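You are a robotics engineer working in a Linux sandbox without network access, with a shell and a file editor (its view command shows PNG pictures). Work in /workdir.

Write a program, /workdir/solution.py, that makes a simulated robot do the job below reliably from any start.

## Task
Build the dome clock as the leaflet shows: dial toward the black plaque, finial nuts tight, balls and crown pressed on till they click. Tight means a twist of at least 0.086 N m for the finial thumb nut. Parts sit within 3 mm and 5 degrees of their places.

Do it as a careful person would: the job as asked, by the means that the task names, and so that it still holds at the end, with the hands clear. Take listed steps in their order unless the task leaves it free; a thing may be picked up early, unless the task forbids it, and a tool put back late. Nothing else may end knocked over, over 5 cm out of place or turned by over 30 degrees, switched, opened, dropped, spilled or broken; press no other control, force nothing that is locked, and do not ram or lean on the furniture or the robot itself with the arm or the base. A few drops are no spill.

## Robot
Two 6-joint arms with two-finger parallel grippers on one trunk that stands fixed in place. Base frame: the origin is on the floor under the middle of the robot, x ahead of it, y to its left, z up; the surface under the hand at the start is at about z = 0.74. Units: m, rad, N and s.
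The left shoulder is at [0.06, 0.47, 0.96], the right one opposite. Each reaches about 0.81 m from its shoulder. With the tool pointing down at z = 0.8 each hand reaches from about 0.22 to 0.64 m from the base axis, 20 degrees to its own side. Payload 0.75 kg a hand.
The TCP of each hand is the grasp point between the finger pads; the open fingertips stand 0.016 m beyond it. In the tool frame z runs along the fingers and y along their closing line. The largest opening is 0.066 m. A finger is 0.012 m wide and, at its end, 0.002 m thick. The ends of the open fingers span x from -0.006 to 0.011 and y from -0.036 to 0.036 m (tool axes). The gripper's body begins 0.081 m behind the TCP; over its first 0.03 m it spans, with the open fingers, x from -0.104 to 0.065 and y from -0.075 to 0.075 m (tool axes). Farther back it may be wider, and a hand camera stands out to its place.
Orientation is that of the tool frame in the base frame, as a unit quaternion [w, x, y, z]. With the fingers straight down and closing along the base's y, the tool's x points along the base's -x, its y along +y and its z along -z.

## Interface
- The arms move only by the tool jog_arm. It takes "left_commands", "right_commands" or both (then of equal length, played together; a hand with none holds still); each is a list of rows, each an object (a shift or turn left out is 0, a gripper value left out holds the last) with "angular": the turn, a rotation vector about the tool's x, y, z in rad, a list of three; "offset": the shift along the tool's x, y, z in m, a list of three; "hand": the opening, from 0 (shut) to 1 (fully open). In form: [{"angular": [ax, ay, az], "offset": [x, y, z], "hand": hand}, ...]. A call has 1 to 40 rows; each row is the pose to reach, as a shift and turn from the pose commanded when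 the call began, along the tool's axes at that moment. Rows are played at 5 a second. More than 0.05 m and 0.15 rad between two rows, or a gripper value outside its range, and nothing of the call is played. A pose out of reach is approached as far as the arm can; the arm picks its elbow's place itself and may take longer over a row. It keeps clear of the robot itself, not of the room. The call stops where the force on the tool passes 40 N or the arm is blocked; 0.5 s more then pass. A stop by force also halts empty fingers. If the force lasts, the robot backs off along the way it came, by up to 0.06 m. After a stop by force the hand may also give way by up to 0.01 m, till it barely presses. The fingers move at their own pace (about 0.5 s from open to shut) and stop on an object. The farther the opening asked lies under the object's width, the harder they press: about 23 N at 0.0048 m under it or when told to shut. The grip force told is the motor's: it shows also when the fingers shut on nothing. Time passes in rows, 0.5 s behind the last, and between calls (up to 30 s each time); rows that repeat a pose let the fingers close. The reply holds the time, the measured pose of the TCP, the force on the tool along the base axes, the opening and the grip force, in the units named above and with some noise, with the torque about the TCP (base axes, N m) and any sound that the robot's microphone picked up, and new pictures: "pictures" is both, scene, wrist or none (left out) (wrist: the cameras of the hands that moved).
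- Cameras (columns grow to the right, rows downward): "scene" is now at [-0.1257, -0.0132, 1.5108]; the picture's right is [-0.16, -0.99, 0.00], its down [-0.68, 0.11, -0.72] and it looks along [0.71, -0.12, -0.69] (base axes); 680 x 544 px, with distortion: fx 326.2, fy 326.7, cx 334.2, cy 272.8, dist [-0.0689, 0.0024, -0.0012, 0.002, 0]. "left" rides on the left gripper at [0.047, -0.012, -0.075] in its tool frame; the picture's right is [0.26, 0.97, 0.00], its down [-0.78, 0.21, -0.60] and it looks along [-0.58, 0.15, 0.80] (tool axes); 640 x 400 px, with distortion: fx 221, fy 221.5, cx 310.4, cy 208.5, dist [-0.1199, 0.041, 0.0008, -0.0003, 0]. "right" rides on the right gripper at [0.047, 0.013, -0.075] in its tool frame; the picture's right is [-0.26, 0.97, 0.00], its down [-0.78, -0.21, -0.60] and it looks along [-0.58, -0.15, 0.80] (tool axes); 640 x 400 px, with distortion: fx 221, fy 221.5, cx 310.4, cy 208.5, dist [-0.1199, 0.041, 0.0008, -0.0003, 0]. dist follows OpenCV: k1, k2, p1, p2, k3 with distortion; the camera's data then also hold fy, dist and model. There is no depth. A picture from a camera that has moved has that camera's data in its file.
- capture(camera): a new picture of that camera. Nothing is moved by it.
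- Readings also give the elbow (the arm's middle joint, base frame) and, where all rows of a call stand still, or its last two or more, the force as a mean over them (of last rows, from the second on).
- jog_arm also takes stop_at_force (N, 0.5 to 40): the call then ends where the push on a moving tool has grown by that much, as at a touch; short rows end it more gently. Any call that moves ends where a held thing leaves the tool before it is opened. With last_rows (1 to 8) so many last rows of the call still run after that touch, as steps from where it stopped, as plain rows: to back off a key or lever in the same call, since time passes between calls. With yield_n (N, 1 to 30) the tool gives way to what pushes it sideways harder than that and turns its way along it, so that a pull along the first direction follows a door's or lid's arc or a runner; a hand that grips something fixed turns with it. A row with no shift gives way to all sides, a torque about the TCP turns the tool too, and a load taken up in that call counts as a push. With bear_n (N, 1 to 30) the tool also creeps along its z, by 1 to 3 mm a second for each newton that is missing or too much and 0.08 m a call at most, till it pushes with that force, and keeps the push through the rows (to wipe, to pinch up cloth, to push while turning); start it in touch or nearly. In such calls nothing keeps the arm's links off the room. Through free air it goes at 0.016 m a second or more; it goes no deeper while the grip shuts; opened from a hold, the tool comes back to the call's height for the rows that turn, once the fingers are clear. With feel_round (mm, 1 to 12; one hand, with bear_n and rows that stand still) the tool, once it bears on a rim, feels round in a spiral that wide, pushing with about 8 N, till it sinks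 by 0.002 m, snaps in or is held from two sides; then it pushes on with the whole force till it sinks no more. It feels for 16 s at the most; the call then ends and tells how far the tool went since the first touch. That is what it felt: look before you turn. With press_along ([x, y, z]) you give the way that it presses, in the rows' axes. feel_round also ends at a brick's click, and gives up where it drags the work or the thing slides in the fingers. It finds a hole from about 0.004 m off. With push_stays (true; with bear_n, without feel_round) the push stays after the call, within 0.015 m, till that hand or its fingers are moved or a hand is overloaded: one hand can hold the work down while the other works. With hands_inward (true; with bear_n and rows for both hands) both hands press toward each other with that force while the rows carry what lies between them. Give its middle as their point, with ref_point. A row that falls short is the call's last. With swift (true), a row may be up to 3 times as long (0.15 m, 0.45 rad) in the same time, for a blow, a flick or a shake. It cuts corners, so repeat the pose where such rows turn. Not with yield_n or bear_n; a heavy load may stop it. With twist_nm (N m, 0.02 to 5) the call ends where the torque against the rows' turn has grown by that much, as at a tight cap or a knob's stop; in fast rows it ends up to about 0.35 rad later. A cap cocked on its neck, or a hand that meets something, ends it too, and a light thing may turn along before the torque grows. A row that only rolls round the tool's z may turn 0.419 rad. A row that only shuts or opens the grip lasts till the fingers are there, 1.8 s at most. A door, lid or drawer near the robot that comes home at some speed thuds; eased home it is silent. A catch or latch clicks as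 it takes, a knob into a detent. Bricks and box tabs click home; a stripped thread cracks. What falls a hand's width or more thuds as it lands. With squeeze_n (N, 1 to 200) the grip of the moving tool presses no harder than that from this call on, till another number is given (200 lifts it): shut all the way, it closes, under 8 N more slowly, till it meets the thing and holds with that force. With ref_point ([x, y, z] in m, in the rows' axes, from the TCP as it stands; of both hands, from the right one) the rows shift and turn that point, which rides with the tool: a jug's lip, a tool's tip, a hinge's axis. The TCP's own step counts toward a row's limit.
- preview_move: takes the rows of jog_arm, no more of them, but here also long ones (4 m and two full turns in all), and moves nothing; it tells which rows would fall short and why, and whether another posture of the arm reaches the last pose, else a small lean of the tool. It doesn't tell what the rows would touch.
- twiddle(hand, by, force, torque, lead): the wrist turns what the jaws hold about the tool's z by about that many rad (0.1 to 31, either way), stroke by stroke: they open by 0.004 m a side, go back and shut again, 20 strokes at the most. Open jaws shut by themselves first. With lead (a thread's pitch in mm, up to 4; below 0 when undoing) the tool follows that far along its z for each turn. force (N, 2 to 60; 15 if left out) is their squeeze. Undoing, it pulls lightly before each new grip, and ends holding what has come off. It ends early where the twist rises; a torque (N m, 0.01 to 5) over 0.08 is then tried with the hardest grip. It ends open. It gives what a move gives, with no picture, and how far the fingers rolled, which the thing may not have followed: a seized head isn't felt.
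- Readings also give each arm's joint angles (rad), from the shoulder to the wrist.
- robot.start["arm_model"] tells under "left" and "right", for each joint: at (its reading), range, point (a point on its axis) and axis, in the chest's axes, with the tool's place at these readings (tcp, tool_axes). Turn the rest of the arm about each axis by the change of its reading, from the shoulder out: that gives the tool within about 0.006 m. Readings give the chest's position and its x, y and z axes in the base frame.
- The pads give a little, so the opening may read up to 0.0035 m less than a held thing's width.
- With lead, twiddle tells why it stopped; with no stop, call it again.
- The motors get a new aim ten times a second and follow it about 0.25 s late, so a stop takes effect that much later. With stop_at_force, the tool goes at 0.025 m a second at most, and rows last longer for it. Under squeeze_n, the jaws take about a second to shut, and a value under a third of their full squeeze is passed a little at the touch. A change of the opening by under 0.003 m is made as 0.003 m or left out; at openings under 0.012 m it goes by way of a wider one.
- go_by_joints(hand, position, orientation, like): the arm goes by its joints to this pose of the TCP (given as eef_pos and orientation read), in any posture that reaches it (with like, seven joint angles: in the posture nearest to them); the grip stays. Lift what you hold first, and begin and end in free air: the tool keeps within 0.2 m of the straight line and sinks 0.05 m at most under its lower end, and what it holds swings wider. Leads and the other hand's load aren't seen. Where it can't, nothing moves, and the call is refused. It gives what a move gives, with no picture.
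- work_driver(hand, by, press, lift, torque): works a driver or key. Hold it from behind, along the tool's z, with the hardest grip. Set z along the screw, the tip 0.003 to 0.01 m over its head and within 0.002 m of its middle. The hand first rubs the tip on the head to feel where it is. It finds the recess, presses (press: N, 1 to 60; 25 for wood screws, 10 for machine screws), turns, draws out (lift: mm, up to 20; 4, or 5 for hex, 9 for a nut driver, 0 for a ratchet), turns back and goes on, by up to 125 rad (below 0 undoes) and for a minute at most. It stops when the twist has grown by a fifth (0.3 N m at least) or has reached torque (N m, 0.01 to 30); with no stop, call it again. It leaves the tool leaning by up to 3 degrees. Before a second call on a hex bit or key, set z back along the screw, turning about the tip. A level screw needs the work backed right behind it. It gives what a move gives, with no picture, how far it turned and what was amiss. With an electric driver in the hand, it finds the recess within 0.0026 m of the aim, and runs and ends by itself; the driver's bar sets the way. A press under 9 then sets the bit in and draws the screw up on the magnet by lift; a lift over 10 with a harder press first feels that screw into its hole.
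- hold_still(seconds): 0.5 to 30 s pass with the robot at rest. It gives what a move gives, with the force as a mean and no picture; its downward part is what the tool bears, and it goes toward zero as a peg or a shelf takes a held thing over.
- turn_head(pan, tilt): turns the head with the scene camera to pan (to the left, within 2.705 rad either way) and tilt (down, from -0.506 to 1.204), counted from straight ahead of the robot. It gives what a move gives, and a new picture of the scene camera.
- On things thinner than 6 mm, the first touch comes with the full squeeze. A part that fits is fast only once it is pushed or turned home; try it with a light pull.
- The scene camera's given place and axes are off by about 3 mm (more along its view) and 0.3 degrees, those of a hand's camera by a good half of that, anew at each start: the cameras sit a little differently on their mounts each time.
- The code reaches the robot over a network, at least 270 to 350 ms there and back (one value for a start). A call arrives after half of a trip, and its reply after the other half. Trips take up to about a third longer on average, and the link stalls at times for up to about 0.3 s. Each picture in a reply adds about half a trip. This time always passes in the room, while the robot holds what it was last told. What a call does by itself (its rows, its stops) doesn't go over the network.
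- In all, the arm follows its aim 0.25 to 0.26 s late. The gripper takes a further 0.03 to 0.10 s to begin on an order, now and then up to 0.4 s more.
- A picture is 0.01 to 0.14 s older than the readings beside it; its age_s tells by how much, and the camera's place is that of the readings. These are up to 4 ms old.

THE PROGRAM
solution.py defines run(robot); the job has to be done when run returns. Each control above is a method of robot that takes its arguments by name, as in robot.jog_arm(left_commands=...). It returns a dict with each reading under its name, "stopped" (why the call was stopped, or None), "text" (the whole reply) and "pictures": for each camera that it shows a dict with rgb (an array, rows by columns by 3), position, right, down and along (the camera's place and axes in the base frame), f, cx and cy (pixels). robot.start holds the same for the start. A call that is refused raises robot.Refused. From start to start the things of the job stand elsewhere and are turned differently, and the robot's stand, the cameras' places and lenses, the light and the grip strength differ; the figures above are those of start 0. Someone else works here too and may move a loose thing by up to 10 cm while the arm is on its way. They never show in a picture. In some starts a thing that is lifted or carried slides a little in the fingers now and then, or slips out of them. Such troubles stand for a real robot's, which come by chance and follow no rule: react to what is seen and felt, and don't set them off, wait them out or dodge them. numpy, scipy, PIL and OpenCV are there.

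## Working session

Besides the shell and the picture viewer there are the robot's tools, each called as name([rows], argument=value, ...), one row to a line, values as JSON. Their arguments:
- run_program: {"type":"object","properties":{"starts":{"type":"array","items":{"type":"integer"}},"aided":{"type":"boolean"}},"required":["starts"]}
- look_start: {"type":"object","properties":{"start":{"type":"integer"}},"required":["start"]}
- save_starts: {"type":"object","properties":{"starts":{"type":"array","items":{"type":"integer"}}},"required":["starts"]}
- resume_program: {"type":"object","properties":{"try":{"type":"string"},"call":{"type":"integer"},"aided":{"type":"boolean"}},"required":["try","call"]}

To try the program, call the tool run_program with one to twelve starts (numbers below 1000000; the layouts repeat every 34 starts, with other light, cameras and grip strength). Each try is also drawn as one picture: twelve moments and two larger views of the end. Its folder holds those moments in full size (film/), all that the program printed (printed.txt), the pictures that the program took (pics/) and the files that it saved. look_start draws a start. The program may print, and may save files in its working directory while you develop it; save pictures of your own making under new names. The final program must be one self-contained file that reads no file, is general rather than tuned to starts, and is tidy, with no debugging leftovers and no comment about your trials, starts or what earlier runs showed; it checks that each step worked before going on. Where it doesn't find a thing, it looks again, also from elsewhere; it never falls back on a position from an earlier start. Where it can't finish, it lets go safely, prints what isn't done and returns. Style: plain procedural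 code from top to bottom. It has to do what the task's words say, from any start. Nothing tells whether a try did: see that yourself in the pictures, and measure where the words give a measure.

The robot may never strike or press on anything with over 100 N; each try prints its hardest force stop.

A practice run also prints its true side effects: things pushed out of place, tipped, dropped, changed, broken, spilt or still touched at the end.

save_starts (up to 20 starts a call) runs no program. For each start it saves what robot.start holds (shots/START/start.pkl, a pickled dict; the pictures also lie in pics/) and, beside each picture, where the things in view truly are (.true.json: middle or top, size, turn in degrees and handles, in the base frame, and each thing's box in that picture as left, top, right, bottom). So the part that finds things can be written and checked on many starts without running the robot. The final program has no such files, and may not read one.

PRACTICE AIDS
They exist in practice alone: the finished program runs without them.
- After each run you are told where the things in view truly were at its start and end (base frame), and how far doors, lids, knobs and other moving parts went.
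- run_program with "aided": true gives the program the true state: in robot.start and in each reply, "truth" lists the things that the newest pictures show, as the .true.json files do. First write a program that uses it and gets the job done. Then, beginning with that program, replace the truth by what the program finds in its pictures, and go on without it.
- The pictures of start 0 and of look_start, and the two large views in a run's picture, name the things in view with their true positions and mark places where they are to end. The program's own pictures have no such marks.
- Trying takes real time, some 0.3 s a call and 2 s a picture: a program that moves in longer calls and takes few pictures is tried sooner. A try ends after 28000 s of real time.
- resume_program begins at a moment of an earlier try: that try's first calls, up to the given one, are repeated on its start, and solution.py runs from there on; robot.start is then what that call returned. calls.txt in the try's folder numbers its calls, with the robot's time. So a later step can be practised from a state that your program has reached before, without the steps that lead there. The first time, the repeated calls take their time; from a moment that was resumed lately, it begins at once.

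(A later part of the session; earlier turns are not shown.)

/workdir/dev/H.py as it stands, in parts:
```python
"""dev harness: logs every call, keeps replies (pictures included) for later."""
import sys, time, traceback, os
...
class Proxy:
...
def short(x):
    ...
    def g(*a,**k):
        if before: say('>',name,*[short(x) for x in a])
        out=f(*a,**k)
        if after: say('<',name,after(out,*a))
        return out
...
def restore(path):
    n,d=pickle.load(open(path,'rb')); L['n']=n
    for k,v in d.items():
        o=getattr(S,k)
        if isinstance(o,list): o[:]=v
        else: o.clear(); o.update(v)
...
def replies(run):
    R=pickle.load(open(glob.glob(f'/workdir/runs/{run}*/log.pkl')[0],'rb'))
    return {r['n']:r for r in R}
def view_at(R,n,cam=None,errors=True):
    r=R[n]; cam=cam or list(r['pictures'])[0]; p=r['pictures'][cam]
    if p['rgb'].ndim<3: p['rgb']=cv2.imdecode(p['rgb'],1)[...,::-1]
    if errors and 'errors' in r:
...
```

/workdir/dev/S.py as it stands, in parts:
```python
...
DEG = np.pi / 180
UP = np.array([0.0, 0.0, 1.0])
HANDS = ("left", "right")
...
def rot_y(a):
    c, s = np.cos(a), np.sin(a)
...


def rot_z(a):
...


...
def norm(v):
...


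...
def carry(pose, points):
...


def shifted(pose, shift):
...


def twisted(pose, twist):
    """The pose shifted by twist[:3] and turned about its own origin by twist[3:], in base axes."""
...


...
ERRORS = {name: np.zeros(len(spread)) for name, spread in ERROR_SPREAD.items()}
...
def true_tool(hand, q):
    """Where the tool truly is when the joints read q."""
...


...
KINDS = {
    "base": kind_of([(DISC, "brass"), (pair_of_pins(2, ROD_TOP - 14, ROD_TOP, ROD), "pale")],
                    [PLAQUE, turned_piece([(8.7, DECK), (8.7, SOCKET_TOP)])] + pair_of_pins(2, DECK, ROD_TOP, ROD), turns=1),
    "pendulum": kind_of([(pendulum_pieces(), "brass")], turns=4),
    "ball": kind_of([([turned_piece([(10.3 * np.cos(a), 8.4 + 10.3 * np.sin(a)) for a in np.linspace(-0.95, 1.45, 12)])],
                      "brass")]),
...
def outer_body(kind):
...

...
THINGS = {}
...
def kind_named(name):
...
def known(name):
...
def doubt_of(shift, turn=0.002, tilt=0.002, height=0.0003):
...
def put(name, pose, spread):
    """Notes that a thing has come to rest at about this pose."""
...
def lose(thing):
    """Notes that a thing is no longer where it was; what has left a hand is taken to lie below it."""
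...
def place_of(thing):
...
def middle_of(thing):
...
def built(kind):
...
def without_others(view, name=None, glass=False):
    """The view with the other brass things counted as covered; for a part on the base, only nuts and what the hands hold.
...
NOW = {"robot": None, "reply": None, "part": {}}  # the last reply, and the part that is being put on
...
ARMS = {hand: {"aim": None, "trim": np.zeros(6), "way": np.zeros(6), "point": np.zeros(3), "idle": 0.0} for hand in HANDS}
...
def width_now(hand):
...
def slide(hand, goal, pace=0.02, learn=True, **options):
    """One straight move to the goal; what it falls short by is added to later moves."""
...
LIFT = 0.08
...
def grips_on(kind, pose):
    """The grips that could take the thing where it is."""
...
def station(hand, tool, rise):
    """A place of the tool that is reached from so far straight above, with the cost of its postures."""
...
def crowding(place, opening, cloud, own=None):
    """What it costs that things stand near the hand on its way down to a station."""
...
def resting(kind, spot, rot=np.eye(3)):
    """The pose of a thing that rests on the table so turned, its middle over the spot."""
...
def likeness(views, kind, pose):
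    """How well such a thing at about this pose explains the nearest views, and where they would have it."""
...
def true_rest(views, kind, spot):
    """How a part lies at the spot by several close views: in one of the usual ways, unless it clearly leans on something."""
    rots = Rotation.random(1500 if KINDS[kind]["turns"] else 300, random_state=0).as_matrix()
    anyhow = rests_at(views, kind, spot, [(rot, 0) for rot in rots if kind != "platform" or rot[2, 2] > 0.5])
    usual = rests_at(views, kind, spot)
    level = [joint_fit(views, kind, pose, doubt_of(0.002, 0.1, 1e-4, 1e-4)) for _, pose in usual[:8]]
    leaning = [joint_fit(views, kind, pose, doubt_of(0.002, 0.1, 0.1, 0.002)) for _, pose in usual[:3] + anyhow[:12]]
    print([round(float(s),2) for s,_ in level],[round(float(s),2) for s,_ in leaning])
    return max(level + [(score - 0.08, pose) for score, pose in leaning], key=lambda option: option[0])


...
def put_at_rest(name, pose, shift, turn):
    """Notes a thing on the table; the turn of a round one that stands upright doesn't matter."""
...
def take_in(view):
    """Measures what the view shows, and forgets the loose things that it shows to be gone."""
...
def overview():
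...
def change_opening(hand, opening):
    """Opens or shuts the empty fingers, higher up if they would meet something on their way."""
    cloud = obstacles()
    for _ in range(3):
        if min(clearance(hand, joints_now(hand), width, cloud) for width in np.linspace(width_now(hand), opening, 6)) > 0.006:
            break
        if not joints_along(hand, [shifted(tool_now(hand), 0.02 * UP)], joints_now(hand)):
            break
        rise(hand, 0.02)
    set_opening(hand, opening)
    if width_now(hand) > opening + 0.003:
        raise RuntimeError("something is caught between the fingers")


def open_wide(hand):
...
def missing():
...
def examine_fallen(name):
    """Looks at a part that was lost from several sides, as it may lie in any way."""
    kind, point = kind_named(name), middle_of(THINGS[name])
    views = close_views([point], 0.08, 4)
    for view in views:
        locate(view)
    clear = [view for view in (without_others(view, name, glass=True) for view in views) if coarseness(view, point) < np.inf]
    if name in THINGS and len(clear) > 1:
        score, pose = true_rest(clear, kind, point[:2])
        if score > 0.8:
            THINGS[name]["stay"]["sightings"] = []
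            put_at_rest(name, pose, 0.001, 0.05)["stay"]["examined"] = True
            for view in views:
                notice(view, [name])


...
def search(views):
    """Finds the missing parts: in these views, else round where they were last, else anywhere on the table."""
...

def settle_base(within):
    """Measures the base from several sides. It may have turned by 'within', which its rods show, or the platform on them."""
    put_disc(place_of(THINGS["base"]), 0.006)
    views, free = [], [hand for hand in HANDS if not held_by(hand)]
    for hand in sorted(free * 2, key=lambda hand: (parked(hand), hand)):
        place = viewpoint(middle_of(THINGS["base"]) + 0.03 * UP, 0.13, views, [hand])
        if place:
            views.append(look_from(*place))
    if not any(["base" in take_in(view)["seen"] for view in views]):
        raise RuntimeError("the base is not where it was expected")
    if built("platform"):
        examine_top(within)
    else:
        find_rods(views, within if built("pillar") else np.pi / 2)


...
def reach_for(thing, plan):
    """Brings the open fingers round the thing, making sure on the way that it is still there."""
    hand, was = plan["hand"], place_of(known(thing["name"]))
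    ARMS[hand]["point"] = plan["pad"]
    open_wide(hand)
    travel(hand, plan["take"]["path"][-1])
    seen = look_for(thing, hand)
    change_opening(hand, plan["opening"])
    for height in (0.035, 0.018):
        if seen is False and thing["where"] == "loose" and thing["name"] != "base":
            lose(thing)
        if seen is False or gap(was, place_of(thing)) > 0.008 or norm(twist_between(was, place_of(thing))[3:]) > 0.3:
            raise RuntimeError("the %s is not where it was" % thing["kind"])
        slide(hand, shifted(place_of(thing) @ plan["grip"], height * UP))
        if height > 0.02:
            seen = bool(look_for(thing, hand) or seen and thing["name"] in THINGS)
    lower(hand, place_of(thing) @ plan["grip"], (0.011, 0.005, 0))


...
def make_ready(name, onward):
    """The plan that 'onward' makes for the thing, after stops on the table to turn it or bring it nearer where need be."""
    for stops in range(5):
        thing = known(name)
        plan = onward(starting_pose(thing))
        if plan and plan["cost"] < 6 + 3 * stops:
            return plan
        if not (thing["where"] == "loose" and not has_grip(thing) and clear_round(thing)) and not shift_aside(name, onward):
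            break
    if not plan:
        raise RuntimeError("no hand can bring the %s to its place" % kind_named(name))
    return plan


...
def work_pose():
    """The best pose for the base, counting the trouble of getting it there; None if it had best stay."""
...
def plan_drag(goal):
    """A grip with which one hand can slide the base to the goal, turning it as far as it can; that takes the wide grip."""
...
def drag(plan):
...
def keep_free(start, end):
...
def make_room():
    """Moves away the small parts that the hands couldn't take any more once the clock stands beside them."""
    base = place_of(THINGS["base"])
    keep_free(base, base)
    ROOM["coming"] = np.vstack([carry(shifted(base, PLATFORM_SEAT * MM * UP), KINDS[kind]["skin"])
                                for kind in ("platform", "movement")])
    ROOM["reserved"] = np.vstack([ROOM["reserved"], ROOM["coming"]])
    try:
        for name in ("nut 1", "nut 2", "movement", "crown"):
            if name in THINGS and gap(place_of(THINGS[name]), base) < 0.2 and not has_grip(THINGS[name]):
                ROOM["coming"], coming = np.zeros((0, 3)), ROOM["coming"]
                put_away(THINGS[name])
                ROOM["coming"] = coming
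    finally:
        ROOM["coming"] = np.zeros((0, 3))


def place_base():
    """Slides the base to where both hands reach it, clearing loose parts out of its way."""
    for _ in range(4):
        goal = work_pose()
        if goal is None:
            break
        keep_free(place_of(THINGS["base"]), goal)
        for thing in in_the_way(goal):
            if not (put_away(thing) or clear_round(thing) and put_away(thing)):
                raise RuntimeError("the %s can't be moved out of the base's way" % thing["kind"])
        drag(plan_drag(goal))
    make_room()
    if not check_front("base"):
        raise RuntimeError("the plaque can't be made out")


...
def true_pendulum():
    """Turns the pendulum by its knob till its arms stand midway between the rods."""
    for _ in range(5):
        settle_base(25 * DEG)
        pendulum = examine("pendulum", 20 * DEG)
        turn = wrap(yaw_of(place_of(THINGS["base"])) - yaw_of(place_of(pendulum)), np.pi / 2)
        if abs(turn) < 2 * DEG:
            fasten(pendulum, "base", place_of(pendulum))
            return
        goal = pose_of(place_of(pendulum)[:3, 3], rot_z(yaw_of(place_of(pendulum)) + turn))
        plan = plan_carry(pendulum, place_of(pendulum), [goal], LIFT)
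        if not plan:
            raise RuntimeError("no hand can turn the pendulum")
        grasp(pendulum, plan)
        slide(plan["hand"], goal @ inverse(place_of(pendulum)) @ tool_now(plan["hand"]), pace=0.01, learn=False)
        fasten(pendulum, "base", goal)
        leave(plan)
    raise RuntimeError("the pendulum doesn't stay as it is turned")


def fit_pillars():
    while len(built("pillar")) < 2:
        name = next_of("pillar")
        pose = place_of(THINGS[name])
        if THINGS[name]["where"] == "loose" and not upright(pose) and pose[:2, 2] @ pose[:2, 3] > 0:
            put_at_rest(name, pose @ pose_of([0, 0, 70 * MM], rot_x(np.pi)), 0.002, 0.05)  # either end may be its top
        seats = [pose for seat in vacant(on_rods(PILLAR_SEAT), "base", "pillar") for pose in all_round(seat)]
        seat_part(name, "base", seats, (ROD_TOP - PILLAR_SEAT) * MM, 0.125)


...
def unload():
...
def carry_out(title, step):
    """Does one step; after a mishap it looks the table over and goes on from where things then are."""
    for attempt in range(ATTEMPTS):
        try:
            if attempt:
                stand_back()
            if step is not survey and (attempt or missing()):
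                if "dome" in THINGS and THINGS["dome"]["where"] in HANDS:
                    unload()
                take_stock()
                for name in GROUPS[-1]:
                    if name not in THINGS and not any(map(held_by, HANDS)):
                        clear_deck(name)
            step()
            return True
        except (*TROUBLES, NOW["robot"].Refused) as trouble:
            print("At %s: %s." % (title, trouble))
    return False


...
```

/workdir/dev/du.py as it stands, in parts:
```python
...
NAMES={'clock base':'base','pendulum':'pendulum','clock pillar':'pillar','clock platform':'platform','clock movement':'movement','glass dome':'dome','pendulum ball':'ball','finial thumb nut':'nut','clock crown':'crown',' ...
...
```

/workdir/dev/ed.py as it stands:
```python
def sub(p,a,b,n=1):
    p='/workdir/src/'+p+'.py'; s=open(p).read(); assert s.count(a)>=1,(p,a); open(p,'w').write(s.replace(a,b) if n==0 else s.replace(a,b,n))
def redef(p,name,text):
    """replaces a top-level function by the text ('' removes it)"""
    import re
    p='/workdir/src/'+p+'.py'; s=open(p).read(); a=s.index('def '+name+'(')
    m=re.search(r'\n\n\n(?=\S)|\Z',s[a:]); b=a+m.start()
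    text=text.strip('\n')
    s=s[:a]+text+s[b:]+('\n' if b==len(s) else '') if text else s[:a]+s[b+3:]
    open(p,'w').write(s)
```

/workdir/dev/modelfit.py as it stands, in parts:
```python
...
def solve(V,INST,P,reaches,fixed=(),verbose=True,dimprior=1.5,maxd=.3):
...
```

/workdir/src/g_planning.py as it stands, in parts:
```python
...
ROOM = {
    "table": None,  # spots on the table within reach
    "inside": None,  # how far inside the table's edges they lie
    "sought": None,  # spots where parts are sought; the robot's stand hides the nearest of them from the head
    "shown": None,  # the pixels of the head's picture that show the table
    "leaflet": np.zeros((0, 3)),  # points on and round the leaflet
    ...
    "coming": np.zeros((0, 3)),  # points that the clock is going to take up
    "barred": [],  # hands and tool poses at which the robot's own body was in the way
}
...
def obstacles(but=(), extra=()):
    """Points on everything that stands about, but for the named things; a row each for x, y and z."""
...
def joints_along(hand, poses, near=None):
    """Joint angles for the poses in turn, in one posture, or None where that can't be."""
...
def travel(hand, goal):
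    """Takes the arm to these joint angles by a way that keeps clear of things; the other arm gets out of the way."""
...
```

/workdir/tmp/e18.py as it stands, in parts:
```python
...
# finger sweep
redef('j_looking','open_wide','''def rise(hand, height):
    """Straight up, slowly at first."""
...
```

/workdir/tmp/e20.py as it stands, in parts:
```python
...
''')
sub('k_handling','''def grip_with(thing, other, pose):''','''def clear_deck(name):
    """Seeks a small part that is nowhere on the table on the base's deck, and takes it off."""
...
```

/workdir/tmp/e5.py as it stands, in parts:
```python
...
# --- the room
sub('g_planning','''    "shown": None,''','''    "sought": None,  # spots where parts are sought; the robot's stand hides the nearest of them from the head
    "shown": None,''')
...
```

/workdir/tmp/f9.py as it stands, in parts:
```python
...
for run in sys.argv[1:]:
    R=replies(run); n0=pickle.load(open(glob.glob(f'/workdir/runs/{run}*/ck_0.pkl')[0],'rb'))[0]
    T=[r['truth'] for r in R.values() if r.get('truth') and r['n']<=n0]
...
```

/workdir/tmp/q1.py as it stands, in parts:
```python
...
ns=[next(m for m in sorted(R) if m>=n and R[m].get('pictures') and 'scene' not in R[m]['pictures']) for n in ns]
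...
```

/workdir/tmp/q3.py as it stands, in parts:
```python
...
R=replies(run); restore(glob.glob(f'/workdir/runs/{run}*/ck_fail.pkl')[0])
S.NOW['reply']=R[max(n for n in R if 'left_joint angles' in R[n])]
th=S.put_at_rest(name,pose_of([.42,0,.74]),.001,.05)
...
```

View /workdir/tmp/v.png

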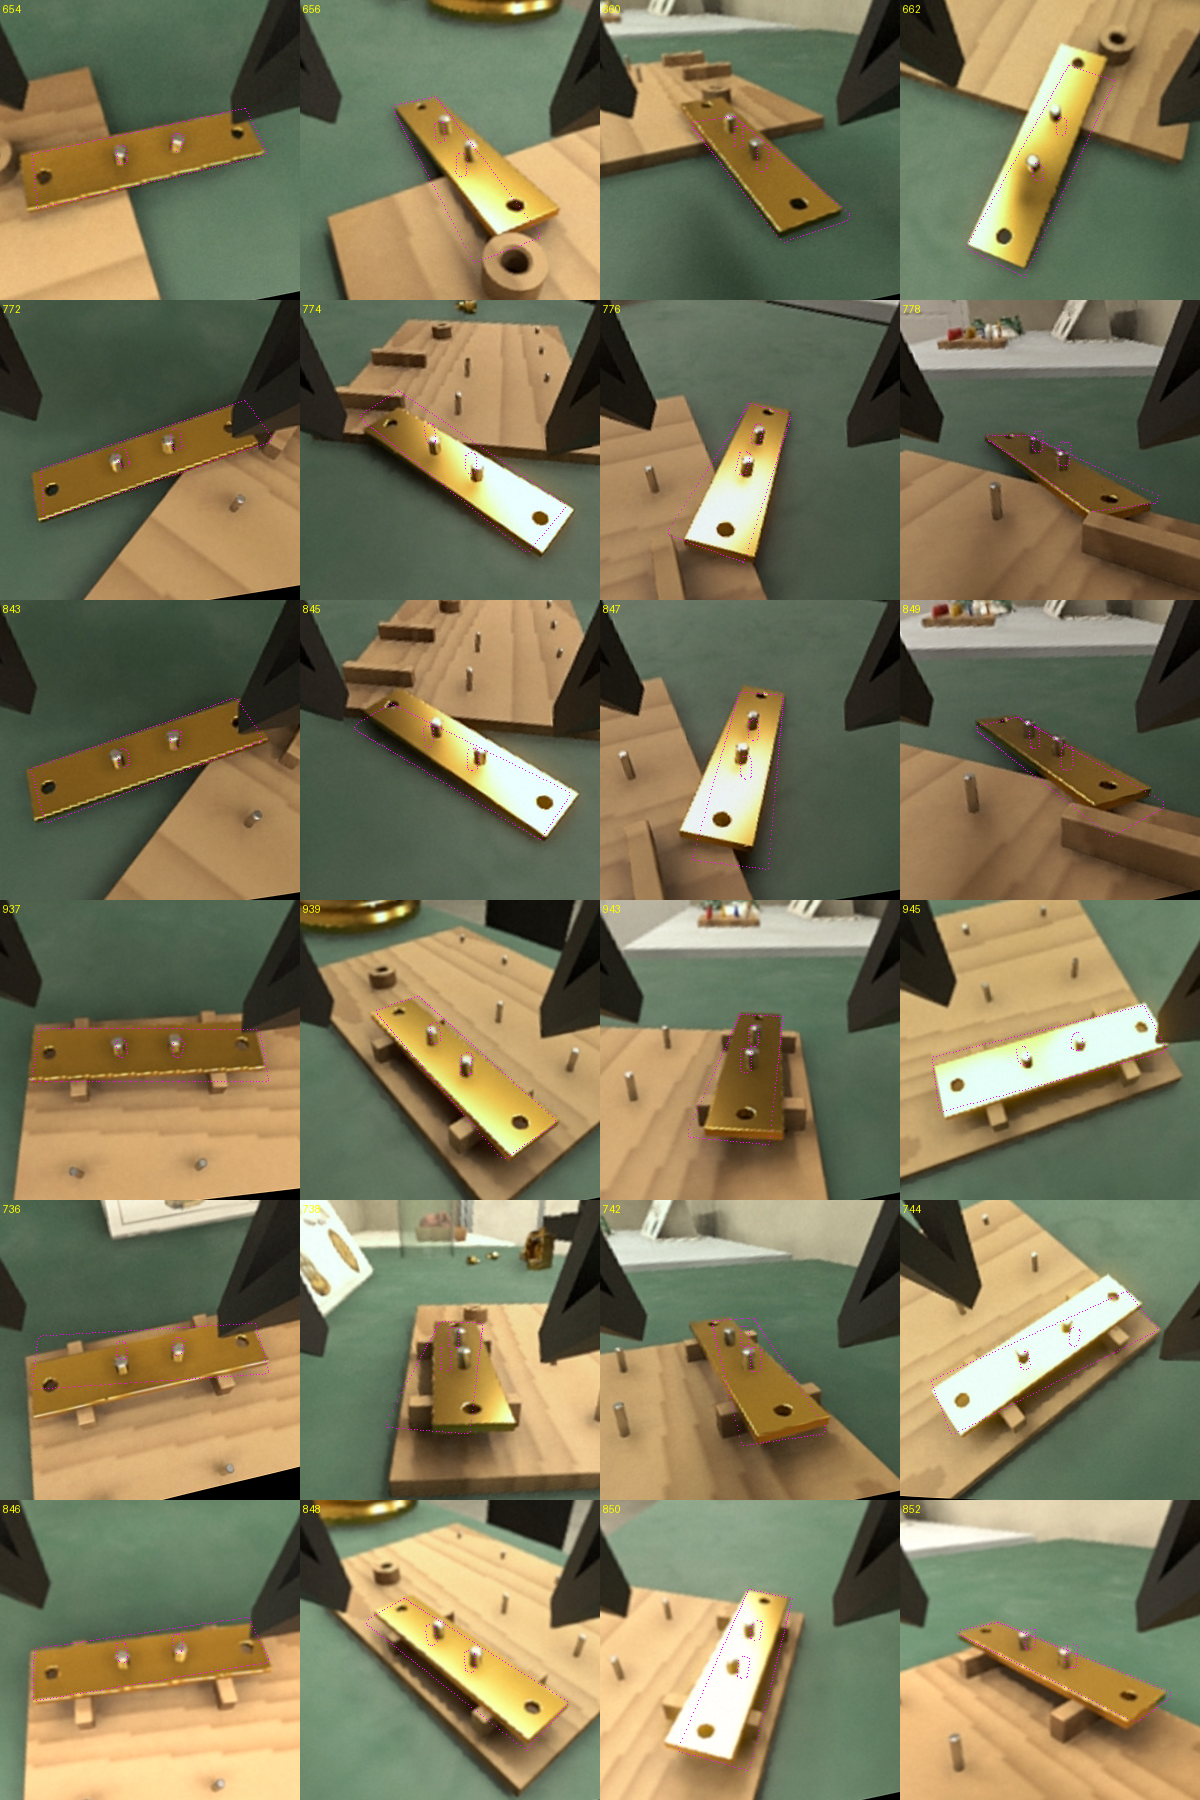

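```bash
cd /workdir/dev; python - <<'E'
from ed import *
redef('i_finding','joint_fit','''
def joint_fit(views, kind, pose, spread):
    """Fits a thing to the edges in all the views at once: how well they bear it out, and its pose."""
    features, fixed = KINDS[kind]["features"], doubt_of(1e-6, 1e-6, 1e-6, 1e-6)
    edges, widest = [(body, "any") for body, _ in features], 8 + 0.4 * outer_body(kind)["radius"] / MM
    for reach in np.geomspace(widest, 2, 16).round():
        fits = [fit(view, features[:1] if reach > 7 else edges, pose, fixed, (reach,)) for view in views]
        pose = twisted(pose, np.linalg.solve(sum(found["information"] for found in fits) + np.diag(spread ** -2),
                                             sum(found["pull"] for found in fits)))
    shares = [fit(view, edges, pose, doubt_of(0.0005, 0.01, 0.01, 0.0005), (2, 2))["share"] for view in views]
    return np.mean(shares) + likeness(views, kind, pose)[0] / 2, pose
''')
E
python -c "import du"; time python ../tmp/q6.py
```

```text
[0.79, 0.68, 0.78, 0.57, 0.62, 0.4, 0.39, 0.4] [1.16, 1.14, 0.8, 1.15, 1.15, 1.15, 0.73, 1.11, 1.15, 1.15, 1.14, 1.14, 1.1, 0.87, 1.14]
043_start404 662 1.08 [540.1 232.1 746.6]y91.6t6.4 [([0.534, 0.228, 0.753], -89.0, 6)] 0.67
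[0.79, 0.69, 0.82, 0.5, 0.51, 0.37, 0.34, 0.37] [1.14, 0.78, 1.13, 1.13, 0.64, 0.61, 0.66, 0.77, 0.6, 0.75, 0.72, 0.79, 1.12, 0.61, 0.64]
043_start406 778 1.06 [531.6 462.7 745.8]y114.9t7.5 [([0.534, 0.461, 0.752], -65.0, 7)] 0.62
[0.85, 0.84, 0.81, 0.47, 0.61, 0.41, 0.41, 0.34] [1.13, 1.13, 1.14, 1.13, 0.69, 0.62, 0.59, 0.61, 0.7, 1.13, 1.14, 0.69, 1.15, 1.14, 0.61]
043_start406 849 1.07 [534.9 463.4 745.1]y-64.6t6.8 [([0.537, 0.462, 0.751], -65.0, 7)] 0.63
[1.11, 1.1, 0.7, 0.52, 0.41, 0.45, 0.35, 0.35] [1.1, 1.1, 0.63, 0.99, 0.96, 0.71, 0.75, 0.75, 0.86, 0.57, 0.76, 0.73, 0.72, 0.62, 0.96]
043_start408 945 1.11 [499.5 273.8 759.8]y81.3t0.0 [([0.5, 0.275, 0.766], -99.0, 0)] 0.6
[0.64, 0.76, 0.64, 0.48, 0.54, 0.38, 0.38, 0.43] [0.65, 0.8, 0.61, 0.9, 0.66, 0.6, 0.64, 0.62, 0.65, 0.7, 0.54, 0.57, 0.55, 0.6, 0.5]
043_start409 744 0.82 [556.4 276.9 761.6]y86.3t13.7 [([0.554, 0.279, 0.766], -94.0, 0)] 0.65
[1.13, 0.64, 1.13, 0.47, 0.52, 0.35, 0.39, 0.36] [1.13, 0.68, 0.77, 1.13, 1.13, 0.92, 1.13, 0.66, 0.47, 0.67, 1.12, 0.45, 0.43, 0.83, 0.68]
043_start410 852 1.13 [493.9 301.1 760.1]y88.0t0.0 [([0.493, 0.303, 0.766], -92.0, 0)] 0.6
real	0m48.011s
user	0m47.708s
sys	0m0.211s
```

```bash
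cd /workdir/dev; python - <<'E'
from ed import *
sub('i_finding','''    print([round(float(s),2) for s,_ in level],[round(float(s),2) for s,_ in leaning])
''','')
sub('j_looking','if score > 0.8:','if score > 0.95:')
sub('k_handling','''    hand, was = plan["hand"], place_of(known(thing["name"]))
    ARMS[hand]["point"] = plan["pad"]
    open_wide(hand)
    travel(hand, plan["take"]["path"][-1])
''','''    hand, was, q = plan["hand"], place_of(known(thing["name"])), plan["take"]["path"][-1]
    ARMS[hand]["point"], aside = plan["pad"], np.zeros(3)
    if thing["name"] == "base":  # a rod that is to be pinched passes well between the fingers
        aside = 0.5 * (carry(was @ plan["grip"], plan["pad"]) - was[:3, 3]) * [1, 1, 0]
        q = (joints_along(hand, [shifted(true_tool(hand, q), aside)], q) or [q])[0]
    open_wide(hand)
    travel(hand, q)
''')
sub('k_handling','''        slide(hand, shifted(place_of(thing) @ plan["grip"], height * UP))
        if height > 0.02:
''','''        if not slide(hand, shifted(place_of(thing) @ plan["grip"], height * UP + aside * (height > 0.02))):
            ROOM["barred"].append((hand, plan["take"]["tool"]))
            raise RuntimeError("the hand has met something on its way to the %s" % thing["kind"])
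        if height > 0.02:
''')
sub('g_planning',"at which the robot's own body was in the way","at which something was in the way")
sub('j_looking','''    cloud = obstacles()
    for _ in range(3):
        if min(clearance''','''    if abs(width_now(hand) - opening) < 0.002:
        return
    cloud = obstacles()
    for _ in range(3):
        if min(clearance''')
sub('j_looking','''def settle_base(within):''','''def glance():
    """A look over the table with the head. False if something had been moved, which is then found again."""
    view = take_in(overview())
    unmoved = not missing()
    search([view])
    return unmoved


def settle_base(within):''')
sub('l_steps','''    for _ in range(4):
        goal = work_pose()''','''    for _ in range(5):
        goal = work_pose()''')
sub('l_steps','''        drag(plan_drag(goal))
    make_room()''','''        if glance():
            drag(plan_drag(goal))
    make_room()''')
sub('l_steps','''    base = place_of(THINGS["base"])
    keep_free(base, base)''','''    glance()
    base = place_of(THINGS["base"])
    keep_free(base, base)''')
sub('l_steps','''def fit_pillars():
''','''def fit_pillars():
    if not built("pillar"):
        make_room()
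''')
sub('k_handling','''    if not plan:
        raise RuntimeError("no hand can bring''','''    if not plan:
        if thing["where"] == "loose":
            lose(thing)  # to look at it afresh
        raise RuntimeError("no hand can bring''')
E
python -c "import du"; sed -n 75,170p ../src/g_planning.py; cat > ../tmp/q7.py <<'E'
import sys; sys.path.insert(0,'/workdir/dev')
from H import *
for run,n,kind in eval(sys.argv[1]):
    R=replies(run); ns=[m for m in sorted(R) if m<=n and R[m].get('pictures')][-4:]
    restore(glob.glob(f'/workdir/runs/{run}*/ck_0.pkl')[0]); last=R[ns[-1]]; THINGS.clear()
    for k,(kd,w,p) in last['things'].items():
        if w not in HANDS: put(k,p,doubt_of(.001))
    for c,e in last['errors'].items(): S.ERRORS[c]=e.copy()
    views=[view_at(R,m,errors=False) for m in ns]
    name=min([k for k in THINGS if kind_named(k)==kind],key=lambda k:norm(middle_of(THINGS[k])-views[-1]['tool'][:3,3]))
    clear=[S.without_others(v,name,glass=True) for v in views]; t=time.time()
    s,p=S.true_rest(clear,kind,middle_of(THINGS[name])[:2]); print(run,n,kind,'%.2f'%s,short(p),[(x['centre'],x['yaw'],x['tilt']) for x in last['truth'] if NAMES.get(x['name'])==kind],'%.0fs'%(time.time()-t),flush=True)
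E
python ../tmp/q7.py "[('043_start400',88,'movement'),('043_start400',1210,'crown'),('043_start401',190,'nut'),('043_start401',752,'pillar'),('043_start405',89,'pendulum')]" & python ../tmp/q7.py "[('043_start410',87,'movement'),('043_start410',187,'nut'),('043_start406',202,'pendulum'),('043_start411',1225,'crown')]"; wait; python ../tmp/q1.py 042_start396 pendulum 234,252,254
```

```text
    if load:
        hull, pose = KINDS[load[0]]["hull"], tool @ load[1]
        corners = carry(pose, hull["corners"])
        local = seen_from(pose, boxed(cloud, corners.min(0) - limit, corners.max(0) + limit))
        rooms += [block_distance(hull, local, limit), height_of(hull, pose) + 0.005]
    elbow, wrist = origins[2], origins[3]
    tall = boxed(cloud, np.minimum(elbow, wrist) - 0.08, np.maximum(elbow, wrist) + 0.08).T - elbow
    share = np.clip(tall @ (wrist - elbow) / FOREARM ** 2, 0, 1)
    return min(*rooms, np.linalg.norm(tall - share[:, None] * (wrist - elbow), axis=1).min(initial=1.0) - 0.05)


def strain(q):
    """How awkward a posture is: near a stop, stretched out, or with a straight wrist (1 is a lot)."""
    if q is None or (q < JOINT_LOW + 0.1).any() or (q > JOINT_HIGH - 0.1).any() or q[2] < 0.5 or abs(q[3]) > 2.0:
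        return np.inf
    return (max(0.0, 0.95 - q[2]) / 0.45) ** 2 + (max(0.0, 0.45 - abs(q[4])) / 0.25) ** 2 + 0.15 * q[3] ** 2 + 0.01 * q[5] ** 2


def joints_along(hand, poses, near=None):
    """Joint angles for the poses in turn, in one posture, or None where that can't be."""
    path = []
    for pose in poses:
        q = true_joints(hand, pose, path[-1] if path else near)
        if strain(q) == np.inf or (path and np.abs(q - path[-1]).max() > 0.9):
            return None
        path.append(q)
    return path


def way_room(hand, stops, opening, cloud, load, enough):
    """The least room along a way by the joints; close to its ends less is asked for."""
    least = np.inf
    ends = [true_tool(hand, stops[k])[:3, 3] for k in (0, -1)]
    for a, b in zip(stops, stops[1:]):
        count = int(np.abs((b - a) * [1, 1, 1, 0.4, 0.5, 0.3]).max() / 0.035) + 2
        for q in np.linspace(a, b, count)[1:]:
            away = min(norm(true_tool(hand, q)[:3, 3] - end) for end in ends)
            wanted = min(0.03, 0.002 + 0.3 * away)
            least = min(least, clearance(hand, q, opening, cloud, load, 0.031) - wanted)
            if least < enough:
                return least
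    return least


def ways_between(hand, here, goal):
    """Ways by the joints: the direct one, ways that keep the tool's lean over higher stops, and ways that lean the arm back."""
    yield [here, goal]
    ends = true_tool(hand, here), true_tool(hand, goal)
    for lift in (0.0, 0.05, 0.12):
        for share in (0.0, 0.2, 0.4):
            tops = [between(*ends, part) for part in (share, 1 - share)]
            tops = [shifted(top, (max(end[2, 3] for end in ends) + lift - top[2, 3]) * UP) for top in tops]
            stops = [true_joints(hand, top, near) for top, near in zip(tops, (here, goal))]
            if all(strain(q) < np.inf and np.abs(q - near).max() < 1.5 for q, near in zip(stops, (here, goal))):
                yield [here] + stops + [goal]
    for lean in (0.15, 0.3, 0.5, 0.8):
        for tuck in (0, -0.6, 0.6):
            up = lean * np.array([0, -1.0, tuck, 0, -min(tuck, 0), 0])
            for stops in ([(here + goal) / 2 + up], [here + up, goal + up]):
                yield [here] + [np.clip(q, JOINT_LOW + [0.05, 0.05, 0.4, 0.05, 0.05, 0.05], JOINT_HIGH - 0.05) for q in stops] + [goal]


def best_way(hand, goal):
    cloud, best = obstacles(), (-np.inf, None)
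    for stops in ways_between(hand, joints_now(hand), goal):
        room = way_room(hand, stops, width_now(hand), cloud, load_of(hand), best[0])
        best = max(best, (room, stops), key=lambda way: way[0])
        if room >= 0:
            break
    if best[0] < -0.015:
        raise RuntimeError("the %s arm has no clear way" % hand)
    return best[1]


def parked(hand):
    return np.abs(joints_now(hand) - PARKED).max() < 0.15


def travel(hand, goal):
    """Takes the arm to these joint angles by a way that keeps clear of things; the other arm gets out of the way."""
    other = HANDS[1 - HANDS.index(hand)]
    if goal is not PARKED and not parked(other):
        travel(other, PARKED)
    for _ in range(3):
        for q in best_way(hand, goal)[1:]:
            if np.abs(q - joints_now(hand)).max() > 0.02 and not swing(hand, q):
                raise RuntimeError("the %s arm was stopped on its way" % hand)
            if np.abs(q - joints_now(hand)).max() > 0.4:
                break
        else:
            return
    raise RuntimeError("the %s arm doesn't take the posture asked for" % hand)
043_start410 87 movement 1.14 [371.3 -56.4 762.8]y-48.6t89.9 [([0.398, -0.03, 0.764], -48.0, 90)] 17s
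043_start410 187 nut 1.17 [442.1 -13.4 747.7]y162.0t90.0 [([0.429, -0.007, 0.748], 67.0, 87), ([0.577, -0.157, 0.748], 99.0, 90)] 3s
043_start400 88 movement 1.24 [ 456.1 -158.4  753.8]y135.8t90.0 [([0.43, -0.188, 0.756], 135.0, 90)] 23s
043_start400 1210 crown 1.28 [298.9 103.7 748.4]y-130.0t90.0 [([0.31, 0.113, 0.749], -43.0, 90)] 7s
043_start401 190 nut 1.30 [263.6  28.3 747.6]y119.1t90.0 [([0.269, 0.018, 0.748], 36.0, 89), ([0.297, -0.401, 0.748], -69.0, 90)] 6s
043_start401 752 pillar 1.28 [403.8 292.9 747.6]y-0.5t0.0 [([0.4, 0.35, 0.783], -90.0, 0), ([0.399, 0.294, 0.783], -90.0, 0)] 6s
043_start406 202 pendulum 1.27 [388.6 307.9 748.6]y50.3t0.0 [([0.39, 0.306, 0.78], -130.0, 0)] 25s
043_start411 1225 crown 1.32 [ 355.8 -204.4  748.6]y38.9t90.0 [([0.339, -0.216, 0.749], 126.0, 90)] 7s
043_start405 89 pendulum 1.28 [368.1 208.6 742. ]y-47.9t35.0 [([0.381, 0.196, 0.768], -138.0, 35)] 25s
[234, 252, 254] 1.1805507433793139 [514.8 270.2 752.8]y117.1t33.6 18.662198543548584
[([0.529, 0.265, 0.78], -143.0, 34)]
```

```bash
cd /workdir/dev; python - <<'E'
from ed import *
sub('l_steps','''    if not built("pillar"):
        make_room()''','''    if not built("pillar") and not any(map(held_by, HANDS)):
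        make_room()''')
sub('m_run','''                if "dome" in THINGS and THINGS["dome"]["where"] in HANDS:
                    unload()
''','''                if any(thing is not NOW["part"] or thing["kind"] == "dome" for thing in filter(None, map(held_by, HANDS))):
                    unload()
''')
E
python -c "import du"; cat > ../tmp/q8.py <<'E'
import sys; sys.path.insert(0,'/workdir/dev')
from H import *
run,name=sys.argv[1:3]
R=replies(run); restore(glob.glob(f'/workdir/runs/{run}*/ck_{sys.argv[3]}.pkl')[0]); S.NOW['reply']=R[max(n for n in R if 'left_joint angles' in R[n])]
b=place_of(THINGS['base']); print(short(b)); kind=kind_named(name)
for r in (.088,.10,.115):
    row=[]
    for a in range(0,360,30):
        ok=0
        for hd in (90,45,0,135) if r>.09 else (90,):
            th=S.put_at_rest(name,S.resting(kind,b[:2,3]+r*np.array([np.cos(a*DEG),np.sin(a*DEG)]),rot_z((a+hd)*DEG)@rot_y(90*DEG)),.001,.05)
            cloud=obstacles([name]); here=place_of(th); own=carry(here,KINDS[kind]['skin']).T
            ok+=any(p['cost']<np.inf and crowding(p,g['opening'],cloud,own)<np.inf for h in HANDS for g in grips_on(kind,here) for p in [station(h,here@g['grip'],LIFT)])
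        row.append(ok)
    print(r,row,flush=True)
E
python ../tmp/q8.py 043_start406 crown 8 & python ../tmp/q8.py 043_start400 crown 8 > ../tmp/o2; wait; cat ../tmp/o2
```

```text
[292.9  10.4 741. ]y80.3t0.1
0.088 [1, 1, 1, 1, 0, 0, 0, 0, 0, 0, 0, 0]
0.1 [4, 4, 4, 4, 4, 0, 0, 0, 4, 2, 0, 0]
0.115 [4, 4, 4, 4, 4, 0, 0, 0, 4, 3, 0, 4]
[346.1   5.4 740.5]y-57.4t0.1
0.088 [0, 1, 1, 1, 1, 0, 0, 0, 1, 1, 1, 0]
0.1 [1, 4, 4, 4, 4, 0, 0, 1, 4, 4, 4, 4]
0.115 [4, 4, 4, 4, 4, 3, 2, 4, 4, 3, 4, 4]
```

```bash
cd /workdir/dev; cat > ../tmp/q9.py <<'E'
import re,glob,os
import numpy as np
rows=[]; runs=0
for d in sorted(glob.glob('/workdir/runs/0[34]*_start*')):
    if not os.path.exists(d+'/log.txt'): continue
    L=open(d+'/log.txt').read().split('\n')
    if not any('## finding' in l for l in L[:5]): continue
    runs+=1
    for i,l in enumerate(L):
        if l.startswith('!!') and 'slipped' in l and not any('DROP' in x for x in L[i-3:i]):
            m=re.search(r' (go_by|jog_a)\S* [LR] \[([^]]*)\]',L[i-1]); ctx=next((x for x in reversed(L[:i]) if x.startswith('> ')),'')
            rows.append((os.path.basename(d),l.split(' At ')[1][:45],m and m.group(1),m and m.group(2),ctx[:22]))
print(runs,len(rows))
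for r in rows: print(*r)
E
python ../tmp/q9.py | cut -c1-140
```

```text
93 35
037_start280 the pendulum: the pendulum slipped from the f jog_a 550.6 366.8 872.6 > take pendulum <l c0.
037_start284 the balls: the ball slipped from the fingers. jog_a 267.1  42.  836.9 > take ball 3 <l c1.3 
037_start286 the crown: the crown slipped from the fingers go_by  371.2 -169.6  888.1 > bring crown <r c0.0 
037_start289 the balls: the ball slipped from the fingers. jog_a 412.    7.6 855.1 > let_down left [413.6
037_start290 the balls: the ball slipped from the fingers. go_by 443.4  64.6 881.1 > bring ball 2 <l c1.0
038_start331 placing the base: the ball slipped from the f jog_a 352.3 -11.1 823.4 > take ball 1 <l c0.2 
038_start331 the pillars: the pillar slipped from the fing go_by 388.1  97.6 938.1 > bring pillar 1 <l c0
039_start340 placing the base: the movement slipped from t go_by  351.8 -250.9  869.7 > bring movement <r c0
039_start340 the nuts: the nut slipped from the fingers. jog_a  474.9 -261.7  826.  > take nut 2 <r c0.2 l
039_start346 the balls: the ball slipped from the fingers. jog_a 513.1 430.1 837.3 > take ball 4 <l c0.9 
039_start346 the pillars: the pillar slipped from the fing go_by 390.5  62.3 962.4 > bring pillar 1 <l c0
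039_start348 the pendulum: the pendulum slipped from the f jog_a 559.3 370.6 882.  > take pendulum <l c0.
039_start348 the nuts: the nut slipped from the fingers. go_by  494.2 -451.1  838.4 > bring nut 2 <r c0.3 
039_start373 placing the base: the ball slipped from the f jog_a 241.1  38.6 825.2 > take ball 1 <l c0.1 
039_start373 the balls: the ball slipped from the fingers. go_by 367.  144.8 930.8 > bring ball 3 <l c2.0
041_start376 the pillars: the pillar slipped from the fing jog_a 433.3 283.6 891.8 > take pillar 1 <l c0.
041_start377 the balls: the ball slipped from the fingers. jog_a 275.3 247.6 835.6 > take ball 1 <l c2.4 
041_start379 the balls: the ball slipped from the fingers. go_by 549.9 158.  829.7 > bring ball 3 <l c1.2
041_start379 the pillars: the pillar slipped from the fing go_by 463.9  73.9 933.8 > bring pillar 2 <l c0
041_start379 the crown: the crown slipped from the fingers go_by  354.5 -191.7  985.  > bring crown <r c1.9 
041_start383 the pendulum: the pendulum slipped from the f jog_a 537.9 455.3 867.5 > take pendulum <l c0.
041_start384 placing the base: the pendulum slipped from t jog_a  432.5 -237.9  816.3 > bring pendulum <r c0
041_start384 the pillars: the pillar slipped from the fing jog_a 470.7 513.5 881.4 > take pillar 1 <l c0.
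042_start391 placing the base: the nut slipped from the fi jog_a 394.5  21.8 838.1 > take nut 2 <r c0.3 l
042_start392 placing the base: the nut slipped from the fi go_by 455.3 229.5 868.6 > bring nut 1 <l c6.0 
042_start393 the balls: the ball slipped from the fingers. go_by 591.8 255.7 930.  > bring ball 3 <l c1.1
042_start393 the balls: the ball slipped from the fingers. jog_a 441.2 127.8 825.5 > take ball 3 <l c0.8 
042_start393 the platform: the platform slipped from the f go_by  337.4  320.3 1098.1 > bring platform <l c0
042_start394 placing the base: the movement slipped from t jog_a 365.1 -64.8 869.  > take movement <r c0.
042_start396 the pendulum: the pendulum slipped from the f go_by 516.8 280.4 902.8 > bring pendulum <l c0
043_start402 the balls: the ball slipped from the fingers. jog_a  312.9 -156.9  776.4 > take ball 2 <r c0.9 
043_start402 the movement: the movement slipped from the f jog_a 627.6 -42.4 887.3 > take movement <r c7.
043_start406 the movement: the movement slipped from the f jog_a  374.6 -311.7  866.1 > take movement <r c0.
043_start406 the movement: the movement slipped from the f jog_a  484.4 -408.7  828.  > bring movement <r c0
043_start410 the movement: the movement slipped from the f jog_a  445.3 -145.9  862.1 > take movement <r c2.
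```

```bash
cd /workdir; wc -l src/*.py; cat solution.py; ls runs | tail -15
```

```text
   188 src/a_geometry.py
    85 src/b_arm.py
    94 src/c_parts.py
   247 src/d_vision.py
   252 src/e_world.py
   226 src/f_motion.py
   166 src/g_planning.py
   208 src/h_grips.py
   370 src/i_finding.py
   370 src/j_looking.py
   330 src/k_handling.py
   488 src/l_steps.py
    68 src/m_run.py
  3092 total
import sys; sys.path.insert(0,'/workdir/dev')
from H import *
@guarded
def run(robot):
    start=int(os.getcwd().split('start')[-1])
    inject(3)
    job(attempts=7)
042_start397
042_start398
042_start399
043_start400
043_start401
043_start402
043_start403
043_start404
043_start405
043_start406
043_start407
043_start408
043_start409
043_start410
043_start411
```

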